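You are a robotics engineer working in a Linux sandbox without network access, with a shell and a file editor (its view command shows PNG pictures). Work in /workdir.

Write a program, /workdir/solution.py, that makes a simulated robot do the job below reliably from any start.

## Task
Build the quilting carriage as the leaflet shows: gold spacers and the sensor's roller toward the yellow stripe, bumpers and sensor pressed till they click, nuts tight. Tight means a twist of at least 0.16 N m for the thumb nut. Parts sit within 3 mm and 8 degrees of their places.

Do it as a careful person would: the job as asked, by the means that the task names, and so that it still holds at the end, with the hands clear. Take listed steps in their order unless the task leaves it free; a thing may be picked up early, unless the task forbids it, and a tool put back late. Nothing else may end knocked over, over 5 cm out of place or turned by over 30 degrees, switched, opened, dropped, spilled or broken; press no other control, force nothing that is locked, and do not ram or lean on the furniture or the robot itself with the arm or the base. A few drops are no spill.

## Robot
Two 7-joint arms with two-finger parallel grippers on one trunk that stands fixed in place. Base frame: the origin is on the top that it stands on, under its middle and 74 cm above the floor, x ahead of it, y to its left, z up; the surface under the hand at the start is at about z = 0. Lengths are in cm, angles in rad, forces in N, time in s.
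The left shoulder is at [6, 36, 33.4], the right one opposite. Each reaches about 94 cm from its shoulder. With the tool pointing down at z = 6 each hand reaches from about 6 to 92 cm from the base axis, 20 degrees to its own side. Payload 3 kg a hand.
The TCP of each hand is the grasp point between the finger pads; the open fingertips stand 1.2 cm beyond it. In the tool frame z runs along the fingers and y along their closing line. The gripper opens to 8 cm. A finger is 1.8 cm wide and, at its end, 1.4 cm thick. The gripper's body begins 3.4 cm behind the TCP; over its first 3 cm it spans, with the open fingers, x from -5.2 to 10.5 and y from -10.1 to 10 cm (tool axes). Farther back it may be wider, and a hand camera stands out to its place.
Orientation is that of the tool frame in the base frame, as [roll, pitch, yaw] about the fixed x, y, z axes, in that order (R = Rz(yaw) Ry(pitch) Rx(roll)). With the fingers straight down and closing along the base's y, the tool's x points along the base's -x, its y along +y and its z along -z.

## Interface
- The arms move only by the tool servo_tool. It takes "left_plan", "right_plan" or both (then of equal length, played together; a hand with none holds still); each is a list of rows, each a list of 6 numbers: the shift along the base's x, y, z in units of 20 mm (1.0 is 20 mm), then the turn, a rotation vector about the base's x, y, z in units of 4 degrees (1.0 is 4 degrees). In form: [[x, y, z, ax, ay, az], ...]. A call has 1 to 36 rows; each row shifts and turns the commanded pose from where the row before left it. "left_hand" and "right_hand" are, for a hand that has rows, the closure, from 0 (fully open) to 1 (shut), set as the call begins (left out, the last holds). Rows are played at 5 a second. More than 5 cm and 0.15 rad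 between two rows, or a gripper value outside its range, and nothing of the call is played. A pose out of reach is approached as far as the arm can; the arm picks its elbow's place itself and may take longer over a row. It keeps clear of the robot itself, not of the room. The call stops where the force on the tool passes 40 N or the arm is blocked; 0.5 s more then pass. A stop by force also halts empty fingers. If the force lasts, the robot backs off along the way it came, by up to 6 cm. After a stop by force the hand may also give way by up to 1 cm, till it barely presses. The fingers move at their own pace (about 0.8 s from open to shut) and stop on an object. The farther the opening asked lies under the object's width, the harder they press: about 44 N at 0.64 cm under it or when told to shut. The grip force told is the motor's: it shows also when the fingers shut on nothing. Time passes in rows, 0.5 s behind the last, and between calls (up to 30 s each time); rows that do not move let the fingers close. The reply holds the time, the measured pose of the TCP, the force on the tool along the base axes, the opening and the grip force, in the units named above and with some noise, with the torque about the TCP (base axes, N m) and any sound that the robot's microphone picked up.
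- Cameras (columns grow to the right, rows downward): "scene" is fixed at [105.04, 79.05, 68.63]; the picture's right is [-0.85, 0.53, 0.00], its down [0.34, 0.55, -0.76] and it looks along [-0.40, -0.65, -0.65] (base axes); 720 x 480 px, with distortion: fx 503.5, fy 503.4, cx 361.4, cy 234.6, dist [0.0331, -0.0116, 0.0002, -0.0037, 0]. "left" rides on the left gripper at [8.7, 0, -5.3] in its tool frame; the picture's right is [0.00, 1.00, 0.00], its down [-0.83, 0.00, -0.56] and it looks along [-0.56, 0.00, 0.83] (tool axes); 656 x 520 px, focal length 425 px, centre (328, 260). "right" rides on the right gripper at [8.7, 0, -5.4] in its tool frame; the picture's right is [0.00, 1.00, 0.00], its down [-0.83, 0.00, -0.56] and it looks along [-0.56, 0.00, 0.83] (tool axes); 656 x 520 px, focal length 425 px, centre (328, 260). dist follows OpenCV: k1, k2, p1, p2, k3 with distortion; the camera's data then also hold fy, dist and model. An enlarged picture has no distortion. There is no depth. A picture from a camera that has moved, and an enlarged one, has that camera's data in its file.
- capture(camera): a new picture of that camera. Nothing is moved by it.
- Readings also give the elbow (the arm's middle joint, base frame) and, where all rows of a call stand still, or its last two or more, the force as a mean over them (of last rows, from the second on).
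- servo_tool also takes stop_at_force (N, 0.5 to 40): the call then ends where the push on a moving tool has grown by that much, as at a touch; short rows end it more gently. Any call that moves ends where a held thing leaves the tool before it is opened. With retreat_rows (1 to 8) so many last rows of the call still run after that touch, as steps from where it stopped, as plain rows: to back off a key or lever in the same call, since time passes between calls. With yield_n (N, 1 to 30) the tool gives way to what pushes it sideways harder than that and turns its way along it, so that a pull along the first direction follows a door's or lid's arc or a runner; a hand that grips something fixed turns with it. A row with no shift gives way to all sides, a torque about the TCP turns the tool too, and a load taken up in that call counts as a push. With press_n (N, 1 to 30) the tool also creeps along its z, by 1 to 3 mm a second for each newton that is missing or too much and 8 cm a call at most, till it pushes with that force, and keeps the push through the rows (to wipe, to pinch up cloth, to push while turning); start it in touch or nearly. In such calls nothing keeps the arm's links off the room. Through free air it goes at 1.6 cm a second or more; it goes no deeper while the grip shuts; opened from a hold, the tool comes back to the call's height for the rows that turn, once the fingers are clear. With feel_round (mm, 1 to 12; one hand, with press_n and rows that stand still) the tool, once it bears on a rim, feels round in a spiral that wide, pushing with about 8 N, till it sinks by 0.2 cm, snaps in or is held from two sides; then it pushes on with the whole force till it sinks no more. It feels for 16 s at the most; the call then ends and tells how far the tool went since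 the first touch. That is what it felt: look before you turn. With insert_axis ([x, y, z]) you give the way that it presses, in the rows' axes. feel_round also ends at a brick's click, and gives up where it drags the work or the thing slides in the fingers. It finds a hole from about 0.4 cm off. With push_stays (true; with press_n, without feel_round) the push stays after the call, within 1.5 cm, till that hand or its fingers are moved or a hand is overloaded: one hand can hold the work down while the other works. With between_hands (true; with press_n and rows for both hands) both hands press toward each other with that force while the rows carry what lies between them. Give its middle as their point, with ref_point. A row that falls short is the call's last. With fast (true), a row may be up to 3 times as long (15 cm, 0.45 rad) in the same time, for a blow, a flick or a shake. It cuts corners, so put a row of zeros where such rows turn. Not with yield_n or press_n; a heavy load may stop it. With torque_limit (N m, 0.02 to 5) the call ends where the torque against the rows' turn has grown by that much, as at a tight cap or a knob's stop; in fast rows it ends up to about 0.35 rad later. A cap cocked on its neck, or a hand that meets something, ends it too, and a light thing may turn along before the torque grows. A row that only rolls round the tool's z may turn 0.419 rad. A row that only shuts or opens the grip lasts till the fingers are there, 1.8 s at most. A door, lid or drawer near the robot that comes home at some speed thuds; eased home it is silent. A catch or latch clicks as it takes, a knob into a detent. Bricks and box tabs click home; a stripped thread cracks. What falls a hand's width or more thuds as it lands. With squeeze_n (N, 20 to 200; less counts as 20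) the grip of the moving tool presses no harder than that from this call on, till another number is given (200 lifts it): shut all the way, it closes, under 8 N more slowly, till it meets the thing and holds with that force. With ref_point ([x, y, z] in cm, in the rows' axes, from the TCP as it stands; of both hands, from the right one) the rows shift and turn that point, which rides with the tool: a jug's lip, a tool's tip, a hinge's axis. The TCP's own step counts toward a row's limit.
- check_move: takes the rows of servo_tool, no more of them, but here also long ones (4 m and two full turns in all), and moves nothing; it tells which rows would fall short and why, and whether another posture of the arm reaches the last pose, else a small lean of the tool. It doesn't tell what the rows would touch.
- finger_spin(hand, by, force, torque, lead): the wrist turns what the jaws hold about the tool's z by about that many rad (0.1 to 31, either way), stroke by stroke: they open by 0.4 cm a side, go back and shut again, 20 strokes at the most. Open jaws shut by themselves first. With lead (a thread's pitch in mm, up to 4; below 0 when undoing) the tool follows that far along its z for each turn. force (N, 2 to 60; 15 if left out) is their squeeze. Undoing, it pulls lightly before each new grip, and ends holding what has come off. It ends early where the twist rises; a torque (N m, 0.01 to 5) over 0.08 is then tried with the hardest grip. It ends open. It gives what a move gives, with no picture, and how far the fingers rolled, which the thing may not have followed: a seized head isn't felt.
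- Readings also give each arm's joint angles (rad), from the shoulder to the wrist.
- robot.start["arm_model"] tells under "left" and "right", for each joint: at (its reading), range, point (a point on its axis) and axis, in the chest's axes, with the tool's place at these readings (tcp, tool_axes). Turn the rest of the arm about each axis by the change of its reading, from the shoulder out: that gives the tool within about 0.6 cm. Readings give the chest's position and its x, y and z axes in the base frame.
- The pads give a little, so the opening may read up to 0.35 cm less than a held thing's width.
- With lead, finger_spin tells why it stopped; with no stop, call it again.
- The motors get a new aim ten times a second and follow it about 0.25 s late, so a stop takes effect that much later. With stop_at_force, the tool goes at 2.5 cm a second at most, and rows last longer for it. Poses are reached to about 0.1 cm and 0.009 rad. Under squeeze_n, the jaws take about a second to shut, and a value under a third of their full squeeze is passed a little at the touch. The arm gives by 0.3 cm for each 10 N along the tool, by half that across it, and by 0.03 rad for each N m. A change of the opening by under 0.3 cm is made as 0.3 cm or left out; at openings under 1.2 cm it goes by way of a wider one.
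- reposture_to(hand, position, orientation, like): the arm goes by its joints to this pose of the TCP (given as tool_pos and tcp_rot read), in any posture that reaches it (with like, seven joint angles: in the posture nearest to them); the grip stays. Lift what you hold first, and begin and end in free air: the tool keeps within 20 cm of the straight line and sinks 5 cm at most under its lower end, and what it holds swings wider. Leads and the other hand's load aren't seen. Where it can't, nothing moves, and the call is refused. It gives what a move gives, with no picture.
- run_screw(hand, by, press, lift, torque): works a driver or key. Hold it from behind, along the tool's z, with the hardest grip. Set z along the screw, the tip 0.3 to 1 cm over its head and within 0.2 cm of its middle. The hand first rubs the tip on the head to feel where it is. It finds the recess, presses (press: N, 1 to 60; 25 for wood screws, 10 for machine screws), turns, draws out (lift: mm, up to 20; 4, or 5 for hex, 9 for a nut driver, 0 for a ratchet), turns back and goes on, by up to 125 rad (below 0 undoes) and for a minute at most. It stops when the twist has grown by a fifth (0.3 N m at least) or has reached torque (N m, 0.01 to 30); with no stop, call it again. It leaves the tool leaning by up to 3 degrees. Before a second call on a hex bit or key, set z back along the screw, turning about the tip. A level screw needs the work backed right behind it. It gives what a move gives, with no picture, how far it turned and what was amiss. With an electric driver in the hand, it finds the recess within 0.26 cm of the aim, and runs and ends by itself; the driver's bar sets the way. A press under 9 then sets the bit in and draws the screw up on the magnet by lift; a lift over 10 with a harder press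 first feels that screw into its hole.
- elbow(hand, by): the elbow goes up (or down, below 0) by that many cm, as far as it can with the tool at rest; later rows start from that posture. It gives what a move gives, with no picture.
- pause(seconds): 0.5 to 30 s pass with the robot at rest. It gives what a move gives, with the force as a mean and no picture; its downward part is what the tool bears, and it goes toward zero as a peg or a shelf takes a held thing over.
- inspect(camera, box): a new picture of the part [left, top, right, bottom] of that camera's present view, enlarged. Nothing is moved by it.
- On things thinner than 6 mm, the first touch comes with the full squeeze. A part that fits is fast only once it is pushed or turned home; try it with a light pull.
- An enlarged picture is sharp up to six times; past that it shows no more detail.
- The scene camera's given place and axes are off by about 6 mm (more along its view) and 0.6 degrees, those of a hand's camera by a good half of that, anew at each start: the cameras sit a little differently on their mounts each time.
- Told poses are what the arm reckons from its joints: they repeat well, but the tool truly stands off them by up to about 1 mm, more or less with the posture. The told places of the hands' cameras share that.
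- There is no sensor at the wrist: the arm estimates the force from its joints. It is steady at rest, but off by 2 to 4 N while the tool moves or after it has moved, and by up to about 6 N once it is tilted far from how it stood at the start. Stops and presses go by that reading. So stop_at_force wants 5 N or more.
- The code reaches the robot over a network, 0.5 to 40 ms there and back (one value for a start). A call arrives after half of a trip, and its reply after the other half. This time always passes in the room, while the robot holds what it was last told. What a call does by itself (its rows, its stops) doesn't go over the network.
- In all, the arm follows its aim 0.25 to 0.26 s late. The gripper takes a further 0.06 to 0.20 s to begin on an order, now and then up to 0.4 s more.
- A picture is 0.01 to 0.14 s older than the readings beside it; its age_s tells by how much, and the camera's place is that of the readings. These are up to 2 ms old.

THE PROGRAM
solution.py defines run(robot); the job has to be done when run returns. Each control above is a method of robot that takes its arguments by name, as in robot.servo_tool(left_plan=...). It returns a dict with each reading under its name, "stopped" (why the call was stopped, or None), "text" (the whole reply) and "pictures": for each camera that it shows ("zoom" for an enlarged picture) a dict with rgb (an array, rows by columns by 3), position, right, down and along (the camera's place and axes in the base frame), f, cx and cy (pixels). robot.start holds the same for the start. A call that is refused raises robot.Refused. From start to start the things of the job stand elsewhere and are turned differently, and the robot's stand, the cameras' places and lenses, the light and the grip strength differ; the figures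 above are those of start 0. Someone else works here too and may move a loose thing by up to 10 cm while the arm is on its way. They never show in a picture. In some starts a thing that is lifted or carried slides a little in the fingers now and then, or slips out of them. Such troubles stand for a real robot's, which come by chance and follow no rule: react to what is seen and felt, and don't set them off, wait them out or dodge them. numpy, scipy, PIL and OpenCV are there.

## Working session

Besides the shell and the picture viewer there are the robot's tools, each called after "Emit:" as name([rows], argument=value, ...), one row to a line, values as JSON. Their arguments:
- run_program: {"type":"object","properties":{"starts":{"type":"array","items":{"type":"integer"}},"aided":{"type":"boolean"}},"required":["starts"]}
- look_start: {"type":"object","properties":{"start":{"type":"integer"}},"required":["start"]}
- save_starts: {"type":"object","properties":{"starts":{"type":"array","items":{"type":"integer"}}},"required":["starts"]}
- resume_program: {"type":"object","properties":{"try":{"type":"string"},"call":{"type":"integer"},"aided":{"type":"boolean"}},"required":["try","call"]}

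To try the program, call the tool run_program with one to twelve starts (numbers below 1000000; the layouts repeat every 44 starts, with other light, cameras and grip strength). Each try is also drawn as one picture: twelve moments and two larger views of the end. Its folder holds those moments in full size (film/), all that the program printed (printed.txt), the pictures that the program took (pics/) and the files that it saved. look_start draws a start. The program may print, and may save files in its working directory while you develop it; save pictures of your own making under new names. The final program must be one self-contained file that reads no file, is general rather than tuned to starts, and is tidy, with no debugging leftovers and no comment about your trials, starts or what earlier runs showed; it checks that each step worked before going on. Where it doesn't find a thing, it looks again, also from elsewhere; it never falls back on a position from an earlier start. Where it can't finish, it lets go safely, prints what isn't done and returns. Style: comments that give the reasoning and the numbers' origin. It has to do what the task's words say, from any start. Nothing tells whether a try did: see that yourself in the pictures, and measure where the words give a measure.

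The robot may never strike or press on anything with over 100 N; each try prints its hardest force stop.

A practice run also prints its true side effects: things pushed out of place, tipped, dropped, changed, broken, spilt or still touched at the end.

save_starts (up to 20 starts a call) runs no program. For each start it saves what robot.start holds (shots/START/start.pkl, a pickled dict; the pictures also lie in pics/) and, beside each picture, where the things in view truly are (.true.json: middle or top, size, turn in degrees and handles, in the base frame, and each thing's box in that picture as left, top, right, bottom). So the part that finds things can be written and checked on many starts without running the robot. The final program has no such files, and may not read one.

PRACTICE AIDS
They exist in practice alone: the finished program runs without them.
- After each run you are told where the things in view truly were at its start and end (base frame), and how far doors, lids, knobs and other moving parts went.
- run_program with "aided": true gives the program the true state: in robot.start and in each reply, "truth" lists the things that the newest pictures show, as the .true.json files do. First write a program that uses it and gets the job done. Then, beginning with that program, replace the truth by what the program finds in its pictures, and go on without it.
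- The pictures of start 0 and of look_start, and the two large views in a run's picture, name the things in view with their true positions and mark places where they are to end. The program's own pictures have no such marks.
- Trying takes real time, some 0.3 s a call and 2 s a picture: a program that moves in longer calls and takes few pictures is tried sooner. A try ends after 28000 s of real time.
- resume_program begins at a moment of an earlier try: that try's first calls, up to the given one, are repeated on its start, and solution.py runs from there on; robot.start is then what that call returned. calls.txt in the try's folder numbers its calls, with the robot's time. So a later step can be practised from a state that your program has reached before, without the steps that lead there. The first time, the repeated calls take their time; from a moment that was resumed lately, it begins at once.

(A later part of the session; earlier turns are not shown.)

```bash
cd /workdir && ls && wc -l src/*.py && cat build.sh && cat src/l_job.py
```

```text
__pycache__
build.sh
ed.py
lg.sh
mont.py
pics
runs
shots
solution.py
src
start0
t1.py
t10.py
t11.py
t12.py
t13.py
t2.py
t3.py
t4.py
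t5.py
t6.py
t7.py
t8.py
t9.py
tools.py
util.py
    84 src/a_head.py
    17 src/a_log.py
   241 src/b_shapes.py
   159 src/c_view.py
    90 src/d_colour.py
   243 src/e_arm.py
   184 src/f_world.py
   107 src/g_survey.py
    95 src/h_locate.py
   299 src/i_plan.py
   191 src/k_build.py
   421 src/l_job.py
    33 src/x_collect.py
    12 src/x_elbow.py
    77 src/x_exp.py
    28 src/x_exp2.py
    34 src/x_full.py
    26 src/x_nut.py
    18 src/x_probe.py
    47 src/x_reach.py
  2406 total
#!/bin/bash
cd /workdir; cat src/[a-w]_*.py $1 > solution.py; python3 -m py_compile solution.py


# ---------------------------------------------------------------- handling the parts

class Blocked(Trouble):
    """There is no room for the fingers."""


class Handler(Rig):
    """Measures loose parts, picks them up and lays them down."""

    def close_look(self, arm, part, views, reach):
        """Adds a close picture of a part to `views` and locates the part in them: (score, pose)."""
        near = part.pose.p
        views.append(arm.look(near, part.kind.radius + reach + 0.5))
        score, pose = locate(views, part.kind, near, self.world, reach, part.pose if part.located else None)
        log("look", part.kind.name, round(score, 2), pose.p, round(pose.tilt), len(views))
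        show(views[-1], [(part.kind.shape, pose)], "look")
        return score, pose

    def examine(self, part):
        """Measures a part, and its close neighbours, since the fingers must pass between them."""
        views = []
        # A clear sighting scores 1.1 to 1.5 and bare ground under 0.6. Steel on its rim needs a second side.
        for needed in (1.05, 0.8, 0.75):
            arm = self.face(part.pose.p, 19, unlike=views)
            score, pose = self.close_look(arm, part, views, 1.6)
            if score > needed or (score < 0.45 and len(views) > 1):
                break
        if score <= needed:
            self.world.parts.remove(part)
            raise Missing(f"no {part.kind.name} where one was expected")
        part.pose, part.located, part.doubtful = pose, True, False
        for other in self.neighbours(part):
            if not other.located:
                score, found = self.close_look(arm, other, [], 1.6)
                if score > 1.0:
                    other.pose, other.located = found, True

    def neighbours(self, part):
        """The loose parts that leave less than a finger's thickness and its play beside a part, the nearest first."""
        gaps = {other: flat_distance(other.pose.p, part.pose.p) - other.kind.radius - part.kind.radius
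                for other in self.world.parts if other is not part and not other.doubtful}
        return sorted((other for other in gaps if gaps[other] < 2.6), key=gaps.get)

    def get_over(self, part, slot):
        """Brings an open hand over a part by the best plan that the arm can follow. Gives that plan."""
        refused = []
        for grip, landing in plans(self.world, part, slot, self.arms):
            sort = (grip.arm, landing is None, grip.rough)
            if refused.count(sort) < 3:
                log("plan", grip.arm.side, grip.stance.p, round(grip.stance.yaw), grip.stance.lean, round(grip.opening, 1), round(grip.room, 2), "ROUGH" * grip.rough, landing and (landing.stance.p, round(landing.stance.yaw), landing.stance.lean, round(grip.tilt(landing.stance.lean)), landing.hole), round(time.time() - T0))
                if self.go(grip.arm, grip.stance.shifted(5 * UP), grip.opening) and grip.arm.can_follow([grip.stance]):
                    return grip, landing
                refused.append(sort)
        raise Blocked(f"the fingers cannot get at a {part.kind.name}")

    def take(self, part, slot):
        """Picks a part up, with a last look from just above it. Gives the landing planned for it, if any."""
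        views = []
        for _ in range(4):
            grip, landing = self.get_over(part, slot)
            arm, before = grip.arm, part.pose
            score, pose = self.close_look(arm, part, views, 0.6)
            if score < 0.6:
                self.world.parts.remove(part)
                raise Missing(f"a {part.kind.name} has been moved")
            # On its rim steel shows little from some sides; then the first measure stands.
            if score > 0.9:
                part.pose = pose
            turned = min(angle_between(part.pose.axis, sign * before.axis) for sign in (1, -1))
            if np.linalg.norm(part.pose.p - before.p) < 0.3 and turned < 7:
                break
        else:
            raise Trouble(f"a {part.kind.name} does not lie still")
        goal = grip.stance.shifted(part.pose.p - before.p)
        arm.approach(goal, (2.6, 1.9))
        if arm.feel(goal) and arm.pose.p[2] > goal.p[2] + 0.25:
            raise Missing(f"the fingers met something on the way down to a {part.kind.name}")
        if grip.held.p[2] > DEEPEST + 0.1 and part.kind is WASHER:
            arm.feel(goal.shifted(-0.8 * UP), step=0.1)
        self.close_on(grip)
        return landing

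    def close_on(self, grip):
        arm, part = grip.arm, grip.part
        planned = grip.held.p[1]
        grip.held = arm.pose.inverse() @ part.pose
        grip.held.p[1] = planned    # the fingers centre it between them
        arm.set_fingers(0)
        # The pads give by up to 0.35 cm; a hexagon may turn from its corners onto its flats.
        least = 1.0 if grip.rough else min(grip.width, part.kind.width) - 0.4
        if not least < arm.gap < grip.width + 0.2:
            raise Missing(f"the fingers did not close on a {part.kind.name}")
        self.grip, arm.holding = grip, True
        arm.move([arm.stance.shifted(1.2 * UP)], shift=0.4)
        arm.move([arm.stance.shifted(2.5 * UP)], shift=1.2)

    def check_grip(self, view):
        """Measures how the part sits in the fingers, for it may have slid."""
        grip, shape, tool = self.grip, self.grip.part.kind.shape, view.tool
        support, pose = best_fit(view, shape, [tool @ grip.held], (0.1, 0.06, 0.04, 1, 3, 3), frame=tool.R)
        starts = [tool @ Pose(grip.held.p + (x, 0, z), spin([0, np.radians(pitch), 0]) @ grip.held.R)
                  for x in (-0.3, 0, 0.3) for z in (-0.25, 0, 0.25, 0.5) for pitch in (-15, 0, 15)]
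        slid = best_fit(view, shape, starts, (0.2, 0.06, 0.2, 2, 8, 3), frame=tool.R)
        log("grip", round(support, 2), (tool.inverse() @ pose).p - grip.held.p, round(angle_between(pose.axis, (tool @ grip.held).axis), 1), "alt", round(slid[0], 2), (tool.inverse() @ slid[1]).p - grip.held.p, round(angle_between(slid[1].axis, (tool @ grip.held).axis), 1))
        # One picture tells little about the distance, so a slide is believed only if it fits clearly better.
        if slid[0] > support + 0.15:
            support, pose = slid
        if support < 0.45:
            raise Trouble(f"a {grip.part.kind.name} cannot be made out in the fingers")
        grip.held = tool.inverse() @ pose

    def sight(self, mark, pose):
        """One picture of the held part and of a stud's tip or a hole under it. Gives where that is."""
        arm = self.grip.arm
        view = arm.look((arm.pose(self.grip.held.p) + pose.p) / 2, 3.8)
        self.check_grip(view)
        starts = [pose.shifted([x, y, 0]) for x, y in itertools.product((0, -0.25, 0.25, -0.5, 0.5), repeat=2)]
        support, found = best_fit(view, mark, starts, (0.3, 0.3, 0.01, 0.01, 0.01, 0.01))
        log("sight", round(support, 2), found.p - pose.p)
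        show(view, [(self.grip.part.kind.shape, arm.pose @ self.grip.held), (mark, found)], "sight")
        if support < 0.4:
            raise Missing("a stud or hole is not where it was")
        return found.p

    def let_go(self, rest):
        """Opens the fingers just clear of the part and lifts them off."""
        grip, self.grip = self.grip, None
        grip.part.pose = rest
        grip.arm.lift_off(grip.width + 0.9)

    def stand_in_hole(self, landing):
        """Feels a bumper's stem into a hole of the holder board."""
        grip, arm = self.grip, self.grip.arm
        seen = self.sight(holes_shape(0.475), Pose(landing.hole))
        if grip.tilt(landing.stance.lean) > 25:
            raise Trouble("a bumper has turned in the fingers")
        # The camera looks almost level here and cannot tell the range. So the board's known place
        # gives the first guess along the line of sight, and the stem tries nearer and farther.
        ray = unit(seen - arm.pose(CAMERA_AT))
        hole = seen + ray * ((landing.hole - seen) @ ray)
        for farther in (0, 0.25, -0.25, 0.5, -0.5):
            goal = Stance.placing(grip.held(STEM_TIP), hole + farther * unit(ray * [1, 1, 0]), landing.stance.yaw, landing.stance.lean)
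            arm.approach(goal, (1.0, 0.55, 0.25))
            if not arm.feel(goal.shifted(-0.5 * UP), step=0.15) or arm.pose.p[2] < goal.p[2] - 0.25:
                return log("stem", farther, hole - landing.hole)
            arm.move([arm.stance.shifted(0.6 * UP)])
        raise Trouble("a bumper's stem missed the holder's hole")

    def set_down(self, landing):
        arm, goal = self.grip.arm, landing.stance
        if not self.go(arm, goal.shifted(3 * UP)):
            self.world.bumps.append([*landing.rest.p[:2], 2.0, 0.0])
            raise Trouble("there is no way to the place for setting a part down")
        if landing.hole is not None:
            self.stand_in_hole(landing)
        else:
            arm.move([goal.shifted(2 * UP)])
            # A part that has slid in the fingers touches up to 0.5 cm early; more than that is something in the way.
            if arm.feel(goal, step=0.25) and arm.pose.p[2] > goal.p[2] + 0.8:
                self.world.bumps.append([*landing.rest.p[:2], 4.0, 3.0])
                raise Missing("the place for setting a part down is taken")
        self.let_go(landing.rest)

    def put_away(self):
        """Lays down what is held, as level as the hand can: in a free place, or else where it came from."""
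        grip = self.grip
        lean = min(range(-30, 41, 10), key=lambda lean: abs(lean) if grip.part.kind is BUMPER or grip.rough else grip.tilt(lean))
        for landing in list(itertools.islice(flat_landings(self.world, grip, lean), 1)) + [Landing(grip.stance, grip.origin)]:
            try:
                return self.set_down(landing)
            except Trouble:
                if not grip.arm.holding:
                    raise
                grip.arm.move([grip.arm.stance.shifted(3 * UP)])
        raise Trouble(f"there is no place to lay a {grip.part.kind.name} down")

    def make_room(self, part):
        """Takes a neighbour out of the way of a part that the fingers cannot get at."""
        for other in self.neighbours(part):
            try:
                self.examine(other)
                return self.set_down(self.take(other, None))
            except Blocked:
                continue
        raise Blocked(f"the fingers cannot get at a {part.kind.name}")

    def choose(self, slot):
        """The handiest part for a slot; the table is looked over anew if there is none."""
        for fresh in (False, True):
            if fresh:
                self.survey()
            parts = [part for part in self.world.parts if part.kind is slot.kind and (fresh or not part.doubtful)]
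            if parts:
                return min(parts, key=lambda part: self.failures_near(part) + 1.5 * part.doubtful + 2 * max(0, 0.6 - part.score)
                           - 0.5 * part.located + flat_distance(part.pose.p, slot.pose(self.world).p) / 60)
        raise Trouble(f"no {slot.kind.name} is to be seen")

    def failures_near(self, part):
        return sum(flat_distance(point, part.pose.p) < 2 for point in self.failures)

    def fetch(self, slot):
        """Gets a part into the fingers, level and ready for its slot; it is laid down anew as often as that takes."""
        part = self.choose(slot)
        try:
            for _ in range(6):
                self.examine(part)
                try:
                    landing = self.take(part, slot)
                except Blocked:
                    self.make_room(part)
                    continue
                if landing is None:
                    return
                self.set_down(landing)
            raise Trouble(f"a {slot.kind.name} would not lie level")
        except Trouble:
            self.failures.append(part.pose.p)
            raise


# ---------------------------------------------------------------- building

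THREAD = 37.0    # rad from where a nut takes to where it seats: 0.73 cm
TORQUE = 0.28    # N m: the task's 0.16 and the 0.1 by which the wrist's reading may be off; the plate turns along at 0.45


class Job(Handler):
    def __init__(self, robot):
        super().__init__(robot)
        self.placed = None    # the grip by which a part was brought to the slot in work, till it has been checked there

    def mount(self, slot):
        """Fits the held part and lets go of it."""
        grip, arm, kind, world = self.grip, self.grip.arm, slot.kind, self.world
        stance, low = mounting_stance(world, grip, slot), np.array([0, 0, -kind.below])
        mark = world.plate.pose @ Pose([*slot.at, slot.entry])
        # The camera looks under the part at about 45 degrees, so that hovers a good radius over the mark.
        hover = 2.5 if kind is SENSOR else max(2.0, kind.radius + 0.8)
        if stance is None or not self.go(arm, Stance.placing(grip.held(low), mark.p + hover * UP, stance.yaw)):
            raise Trouble(f"there is no way to the place of the {slot}")
        self.placed = grip if slot.on_stud else None    # if it slips out from here on, it may fall onto its stud
        point = self.sight(slot.mark, mark)
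        if grip.tilt() > (4 if kind is NUT else 12):
            raise Trouble(f"a {kind.name} has turned in the fingers")
        lean = -grip.pitch() if grip.tilt() > 3 and kind is not NUT else 0
        yaw = stance.yaw + (wrap(mark.yaw - (arm.pose @ grip.held).yaw) if kind is SENSOR else 0)
        entry = Stance.placing(grip.held(low), point, yaw, lean)
        seated = entry.shifted((slot.seat - slot.entry + kind.shoulder - kind.below) * UP)
        arm.sounds = ""
        arm.approach(entry, (1.0, 0.55, 0.25))
        if kind is NUT:
            self.start_nut(entry)
            return self.screw_down(arm, np.r_[point[:2], seated.p[2]], THREAD)
        self.slide_in(entry, min(0.9, entry.p[2] - seated.p[2] - 0.25))
        if slot.on_stud:
            arm.feel(arm.stance.at_height(release_height(grip, slot)))
        else:
            self.press_home(seated)
        self.placed = grip
        self.let_go(slot.pose(world))

    def slide_in(self, entry, depth):
        """Lowers the part into its hole or onto its stud."""
        # Chamfers pull the part in from 1.5 mm off, which takes about 10 N against the arm's give.
        if self.grip.arm.feel(entry.shifted(-depth * UP), 12, step=0.15):
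            self.feel_round(entry.p[2] - 0.3)

    def feel_round(self, height):
        """Feels round with a part that has touched down, if the hand is over a height: then it stands on a rim."""
        arm = self.grip.arm
        if arm.pose.p[2] > height:
            arm.play([arm.aim] * 3, press_n=8, feel_round=4)
            log("ROUND", short(arm.reply)[0], arm.pose.p[2] - height)
            arm.take_stock()
        if arm.pose.p[2] > height:
            raise Trouble(f"a {self.grip.part.kind.name} did not find its place")

    def start_nut(self, entry):
        """Sets the held nut on its stud's chamfer, where it stays by itself."""
        arm = self.grip.arm
        if not arm.feel(entry.shifted(-0.8 * UP), step=0.15) or arm.pose.p[2] > entry.p[2] + 0.3:
            raise Missing("a thumb nut did not come to rest on its stud")
        log("nut touch", arm.pose.p - entry.p)
        self.feel_round(entry.p[2] - NUT_START / 3)
        self.grip, arm.holding = None, False
        arm.move([arm.stance.at_height(arm.pose.p[2] - 0.06)])    # 2 N of the arm's give, for the thread to take

    def press_home(self, seated):
        """Presses till the catch snaps. The arm gives 0.3 cm for each 10 N, so the aim lies under the seat."""
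        arm = self.grip.arm
        for force in (30, 38):
            arm.feel(arm.stance.at_height(seated.p[2] - 1.9), force, step=0.15)
            if "snap" in arm.sounds or "click" in arm.sounds:
                break
        else:
            raise Trouble(f"the {self.grip.part.kind.name} did not click")
        if not arm.reply["stopped"]:
            arm.move([arm.stance.at_height(arm.pose.p[2] + 0.1)])

    def screw_down(self, arm, seat, way):
        """Runs the nut between the fingers down about `way` rad, tightens it and lifts off. `seat` is the TCP's last place."""
        turned = 0.0
        while turned < THREAD + 15:
            rolled, tight = arm.spin(10.0, TORQUE)
            turned += max(rolled, 2.0)
            if arm.gap < NUT.width - 0.4:
                raise Missing("the fingers lost a thumb nut")
            if tight and turned > way - 4:    # any earlier, it has only caught on something
                log("TIGHT", turned)
                return arm.lift_off(NUT.width + 0.9)
            # The hand wanders by up to 1 mm a stroke; it would drag the loose plate along or climb off the nut.
            height = max(0, way - turned) * PITCH / (2 * np.pi)
            arm.move([Stance(seat + height * UP, arm.stance.yaw)], NUT.width + 0.9)
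        raise Trouble("a thumb nut does not get tight")

    def come_back(self, slot):
        """Returns over a part that was left on its stud when something went wrong. A nut is screwed on from there."""
        self.check_plate()
        arm, seat = self.placed.arm, slot.pose(self.world).p + DEPTHS[slot.kind] * UP
        stance = Stance(seat + 0.4 * UP, arm.middle_yaw(seat) + 45 * arm.sign)
        if not self.go(arm, stance.shifted(5 * UP), slot.kind.width + 1.4):
            raise Trouble(f"there is no way to the place of the {slot}")
        if slot.kind is NUT:
            if not arm.feel(stance):
                arm.set_fingers(NUT.width - 0.8)
            if abs(arm.gap - NUT.width) > 0.4:
                self.placed = None
                raise Missing("a thumb nut has come off its stud")
            self.screw_down(arm, seat, 0)

    def check_seat(self, slot):
        """Looks whether the part just let go sits in its place, and whether the plate has moved."""
        world, kind, seated = self.world, slot.kind, slot.pose(self.world)
        arm, part = self.placed.arm, self.placed.part
        view = arm.look(seated.p, 3.4)
        edges, flat = EdgeSearch(view, seated.p, 1.2), (0.3, 0.3, 0.01, 1, 1, 10)
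        starts = [edges.slide(kind.shape, seated @ Pose(R=turn_z(turn)))[1] for turn in ((0, 15, 30, 45) if kind is GOLD else (0,))]
        support, pose = best_fit(view, kind.shape, starts + [seated], flat)
        log("VERIFY", slot, round(support, 2), pose.p - seated.p, round(pose.tilt, 1), round(wrap(pose.yaw - seated.yaw)))
        show(view, [(kind.shape, pose)], "verify")
        if slot.on_stud:    # what has clicked sits
            # Seen aslant, a part that hangs too high seems to lie beside the stud's tip, or a nut beside its wheel.
            shape, z = (WHEEL.shape, 3.0) if kind is NUT else (STUD, STUD_TOP)
            starts = [Pose([pose.p[0] + x, pose.p[1] + y, z]) for x, y in itertools.product((0, -0.3, 0.3), repeat=2)]
            seen, axis = best_fit(view, shape, starts, flat)
            log("axis", round(seen, 2), round(flat_distance(axis.p, pose.p), 2))
            if support < 0.5 or flat_distance(axis.p, pose.p) > 0.25:
                # A nut may be on its thread, so it must not be pulled. Anything else counts as loose again.
                self.placed = self.placed if kind is NUT else None
                raise Missing(f"the {slot} does not sit right")
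        part.pose, self.placed = seated, None
        world.parts = [other for other in world.parts if other is not part]
        world.fitted.append(part)
        self.plate_moved = kind is NUT or flat_distance(pose.p, seated.p) > 0.35

    def recover(self, trouble):
        """Gets the hands empty and clear after a step went wrong, and looks round again if things have moved."""
        if self.grip is not None and not self.grip.arm.holding:
            self.grip = None
        for arm in self.arms:
            if arm.pose.p[2] < 8.5:
                if not arm.holding:
                    arm.set_fingers(max(arm.opening, min(arm.gap + 1, FULL_GAP)))
                arm.move([arm.stance.at_height(9)], shift=1)
        if self.grip is not None:
            self.placed = None
            self.put_away()
        if isinstance(trouble, Missing) and self.placed is None:
            self.check_plate()
            self.survey()

    def insist(self, step, tries):
        """Does a step, recovering from what goes wrong in it or in the recovery itself. Tells whether it was done."""
        trouble = None
        for _ in range(tries):
            try:
                if trouble is not None:
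                    self.recover(trouble)
                step()
                return True
            except (Trouble, self.robot.Refused) as new:
                log("TROUBLE", new)
                print(f"trouble: {new}")
                trouble = new
        return False

    def fit(self, slot):
        log("=====", slot, max(arm.reply["time_s"] for arm in self.arms), round(time.time() - T0))
        if self.placed is None:
            if self.plate_moved:
                self.check_plate()
            self.fetch(slot)
            self.mount(slot)
        else:
            self.come_back(slot)
        self.check_seat(slot)

    def withdraw(self):
        """Leaves the hands empty and clear of the work."""
        self.recover(None)
        for arm in self.arms if self.world else ():
            self.park(arm)

    def build(self):
        """Works through the leaflet as far as it gets. Gives the slots that stay empty."""
        left, right = self.arms
        todo = leaflet_order()
        if all(self.insist(step, 3) for step in (self.find_plate, lambda: self.calibrate(right), lambda: self.calibrate(left), self.survey)):
            while todo and self.insist(lambda: self.fit(todo[0]), 8):
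                todo.pop(0)
        if not self.insist(self.withdraw, 3):
            print("the hands could not be taken clear")
        log("GIVEUP" if todo else "DONE", round(time.time() - T0))
        return todo


def run(robot):
    todo = Job(robot).build()
    print("not done: " + "; ".join(map(str, todo)) if todo else "the carriage is built")
```

```bash
cd /workdir && cat src/k_build.py
```

```text
# ---------------------------------------------------------------- getting about and looking round

def fit_plate(view, shape, guess, loosely=False):
    """The plate's pose from one wide picture, or None; `loosely` while the camera's own pose is in doubt."""
    play = (1, 1, 0.6, 1, 1, 2) if loosely else (1, 1, 0.05, 0.05, 0.05, 2)
    edges = EdgeSearch(view, guess.p, 2.0)
    starts = [edges.slide(shape, rough @ Pose(z * UP, turn_z(turn))) for rough in (guess, spot_plate([view])) if rough is not None
              for z in ((-0.6, 0, 0.6) if loosely else (0,)) for turn in (-3, -1.5, 0, 1.5, 3)]
    starts = [pose for _, pose in sorted(starts, key=lambda item: -item[0])[:5]]
    support, pose = best_fit(view, shape, starts, play, reaches=(0.4, 0.4, 0.3, 0.3, 0.2, 0.15, 0.1, 0.08))
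    log("plate", round(support, 2), pose.p, round(pose.yaw, 2))
    return pose if support > (0.65 if loosely else 0.5) else None


def solve_mount(sightings):
    """The camera's correction and the plate's pose that make (told camera, plate, doubt) sightings agree."""
    def plate(x):
        return Pose(x[6:9], spin([x[10], x[11], 0]) @ turn_z(x[9]))

    def misses(x):
        out = [x[:3] / 0.35, x[3:6] / 0.006, x[8:9] / 0.1, x[10:] / 0.003]    # the stated play of mounts and arms
        for told, seen, doubt in sightings:
            miss = plate(x).inverse() @ told @ Pose(x[:3], spin(x[3:6])) @ told.inverse() @ seen
            out += [miss.p / doubt, Rotation.from_matrix(miss.R).as_rotvec() / 0.002]
        return np.concatenate(out)

    x = least_squares(misses, np.r_[np.zeros(6), sightings[0][1].p, sightings[0][1].yaw, 0, 0], x_scale="jac").x
    x = least_squares(misses, x, x_scale="jac", loss="soft_l1").x
    log("calib", x.round(3), np.abs(misses(x)[9:]).max().round(2), len(sightings))
    if np.abs(misses(x)[9:]).max() > 10:
        raise Trouble("the plate did not stay put while a camera was calibrated")
    return Pose(x[:3], spin(x[3:6])), Pose(x[6:9], turn_z(x[9]))


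class Rig:
    """The two arms at the table. One works at a time while the other waits at its side."""

    def __init__(self, robot):
        self.robot = robot
        self.arms = [Arm(robot, "left"), Arm(robot, "right")]
        self.world = None
        self.grip = None    # on what is being carried
        self.plate_moved = False
        self.tours = 0
        self.failures = []    # the places where fetching a part went wrong

    def park(self, arm):
        """Takes a hand aside and unwinds its arm. Where no straight way leads there, it rises and goes by its joints."""
        if not arm.parked:
            aside = Stance(arm.shoulder * [1, 1, 0] + [33, 22 * arm.sign, 34], 20 * arm.sign)
            path = self.world.route(arm, aside)
            rises = ([arm.stance.at_height(z)] for z in (36, 30, 24))
            arm.move(path or next(filter(arm.can_follow, rises), [arm.stance]))
            if (not path or abs(arm.joints[2]) > 0.4) and not arm.reposture(aside) and not path:
                raise Trouble(f"the {arm.side} hand cannot be taken aside")
            arm.parked = True

    def go(self, arm, goal, opening=None):
        """Takes a hand to a stance, if there is a way there."""
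        for other in self.arms:
            if other is not arm:
                self.park(other)
        path = self.world.route(arm, goal, [self.grip.part] if self.grip else [])
        if path is not None:
            arm.move(path, opening)
            if arm.sag > 4:
                arm.lift_elbow()
        return path is not None

    def face(self, point, distance, leans=(10, 25, -10, 45, -25), unlike=()):
        """Aims a hand camera at a point, with the least moving and from another side than the views `unlike`."""
        for arm in self.arms:
            # Long travel winds up the third joint, and that swings the elbow down toward the leaflet.
            if abs(arm.joints[2]) > 1.0:
                self.park(arm)
        options, posts = [], self.world.posts()
        for arm, yaw, (rank, lean) in itertools.product(self.arms, range(0, 360, 20), enumerate(leans)):
            # The fingers hide the picture's foot, so the point is put a little above its middle.
            stance = Stance.placing(CAMERA_AT + distance * (CAMERA_LOOKS + [0.1, 0, 0.07]), point, yaw, lean)
            stance.yaw = arm.unwound(stance.p, yaw)
            eye = stance.pose(CAMERA_AT)
            if arm.slack(stance) > 0.5 and all(angle_between(eye - point, view.camera.p - point) > 18 for view in unlike) \
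                    and self.world.hand_room(arm, stance, posts) > 1.5:
                cost = abs(stance.yaw - arm.stance.yaw) / 6 + flat_distance(stance.p, arm.stance.p) / 3 + 20 * rank
                options.append((cost + 12 * arm.parked + 4 * max(0, 4 - arm.slack(stance)), len(options), arm, stance))
        refusals = dict.fromkeys(self.arms, 0)
        for _, _, arm, stance in sorted(options):
            if refusals[arm] < 4 and self.go(arm, stance):
                return arm
            refusals[arm] += 1
        raise Trouble("no hand camera gets a view of the place")

    def find_plate(self):
        """Finds the plate in the start's pictures, else in new ones from higher up."""
        plate = spot_plate([View(picture) for picture in self.robot.start["pictures"].values()])
        for out in (0, 10, -8):
            if plate is not None:
                break
            views = [View(self.robot.capture(camera="scene")["pictures"]["scene"])]
            for arm in self.arms:
                arm.move([arm.stance.at_height(38), Stance([42 + out, 8 + 24 * arm.sign, 42], -20 * arm.sign, 10)])
                views.append(arm.look())
            plate = spot_plate(views)
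        if plate is None:
            raise Trouble("the carriage plate is not to be seen")
        self.world = World(plate)

    def check_plate(self):
        """Measures the plate anew, for it is not fixed."""
        world, views = self.world, []
        shape = plate_shape([(*world.plate.pose.local([x, y, 0])[:2], r, top) for part in world.fitted for x, y, r, top in part.posts()])
        for distance in (28, 28, 38):
            views.append(self.face(world.on_plate((0, 0), 2), distance, unlike=views).look())
            pose = fit_plate(views[-1], shape, world.plate.pose)
            if pose is not None:
                self.plate_moved = False
                return world.move_plate(Pose(pose.p * [1, 1, 0], turn_z(pose.yaw)))
        raise Trouble("the carriage plate is not to be seen")

    def calibrate(self, arm):
        """Finds how the camera truly sits on the hand.

        The hand turns over the plate about its own axis. That moves the last joint alone, so the
        arm's errors stay the same; two leaning views, in which they do not, tell the camera's height.
        """
        over, views, sightings = self.world.on_plate((0, 0), 17), [], []
        for turn, lean in ((-130, 0), (-45, 0), (45, 0), (130, 0), (130, 22), (130, -18)):
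            stance = Stance(over, arm.middle_yaw(over) - turn * arm.sign, lean)
            if self.go(arm, stance.shifted(0.3 * lean * heading(stance.yaw))):
                views.append(arm.look())
                pose = fit_plate(views[-1], plate_shape(), sightings[-1][1] if sightings else self.world.plate.pose, loosely=True)
                if pose is not None:
                    sightings.append((views[-1].told, pose, 0.06 if lean else 0.015))
                    self.world.plate.pose = Pose(pose.p * [1, 1, 0], turn_z(pose.yaw))
        if len(sightings) < 4:
            raise Trouble(f"too few views of the plate to calibrate the {arm.side} camera")
        arm.correction, plate = solve_mount(sightings)
        arm.mat = np.median([view.mat for view in views], 0)
        # The plate lies on z = 0, so the height found for it is the arm's own error.
        arm.bias = arm.bias - plate.p[2] * UP
        arm.read(arm.reply)
        arm.take_stock()
        self.world.plate.pose = Pose(plate.p * [1, 1, 0], plate.R)

    def view_of(self, point):
        """A wide picture round a point, about 13 px to the cm, in a list; empty if no camera gets there."""
        try:
            return [self.face(point, 33, leans=(22, 8, -10, 40, -25)).look()]
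        except Trouble as trouble:
            print(f"one place was left out of the tour: {trouble}")
            return []

    def tour(self):
        """Eight pictures spread over the working area; each tour looks from other places."""
        offset = ((0, 0), (3, 8), (-4, -7))[self.tours % 3]
        self.tours += 1
        stops = [(x, y) for k, y in enumerate((42, 15, -12, -39)) for x in ((-11, 10) if k % 2 else (10, -11))]
        return [view for stop in stops for view in self.view_of(self.world.on_plate(np.add(stop, offset), 0))]

    def fill_gaps(self, views):
        """Adds pictures of the largest patches of the working area that the views show badly or not at all."""
        world = self.world
        points = world.plate.pose([[x, y, 1] for x in range(-28, 25, 2) for y in range(-54, 53, 2)])
        points, known = points[(world.leaflet_room(points) > 1) & (points[:, 0] > 0)], 0
        for _ in range(6):
            for view in views[known:]:
                hidden = view.sample(view.silhouette(world.leaflet_sheet()), view.project(points)[None])[0] > 0
                points = points[~view.shows(points, border=25) | hidden | (np.linalg.norm(points - view.camera.p, axis=1) > 55)]
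                if len(points) < 6:
                    return
            near, known = np.linalg.norm(points[:, None] - points, axis=2) < 10, len(views)
            patch = near[near.sum(1).argmax()]
            if patch.sum() < 6:
                return
            log("gap", points[patch].mean(0), patch.sum(), len(points))
            views += self.view_of(points[patch].mean(0))
            if patch.all():
                return
            points = points[~patch]

    def survey(self):
        """Looks over the table and lists what is on it."""
        world, views = self.world, self.tour()
        world.leaflet = find_leaflet(views, world)
        self.fill_gaps(views)
        world.boards = [find_board(views, world, HOLDER, HOLDER_HALF, HOLDER_TOP, 1),
                        find_board(views, world, TRAY, TRAY_HALF, TRAY_TOP, -1)]
        world.chart = table_chart(world, 2)
        world.bare, world.cloth = bare_mat(views, world.chart), cloth_map(views, world.chart)
        world.parts, world.bumps = find_parts(views, world), []
        log("survey", [(part.kind.name[:4], round(float(part.score), 2), part.pose.p[:2].round().tolist()) for part in world.parts if part.score > 0.3])
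```

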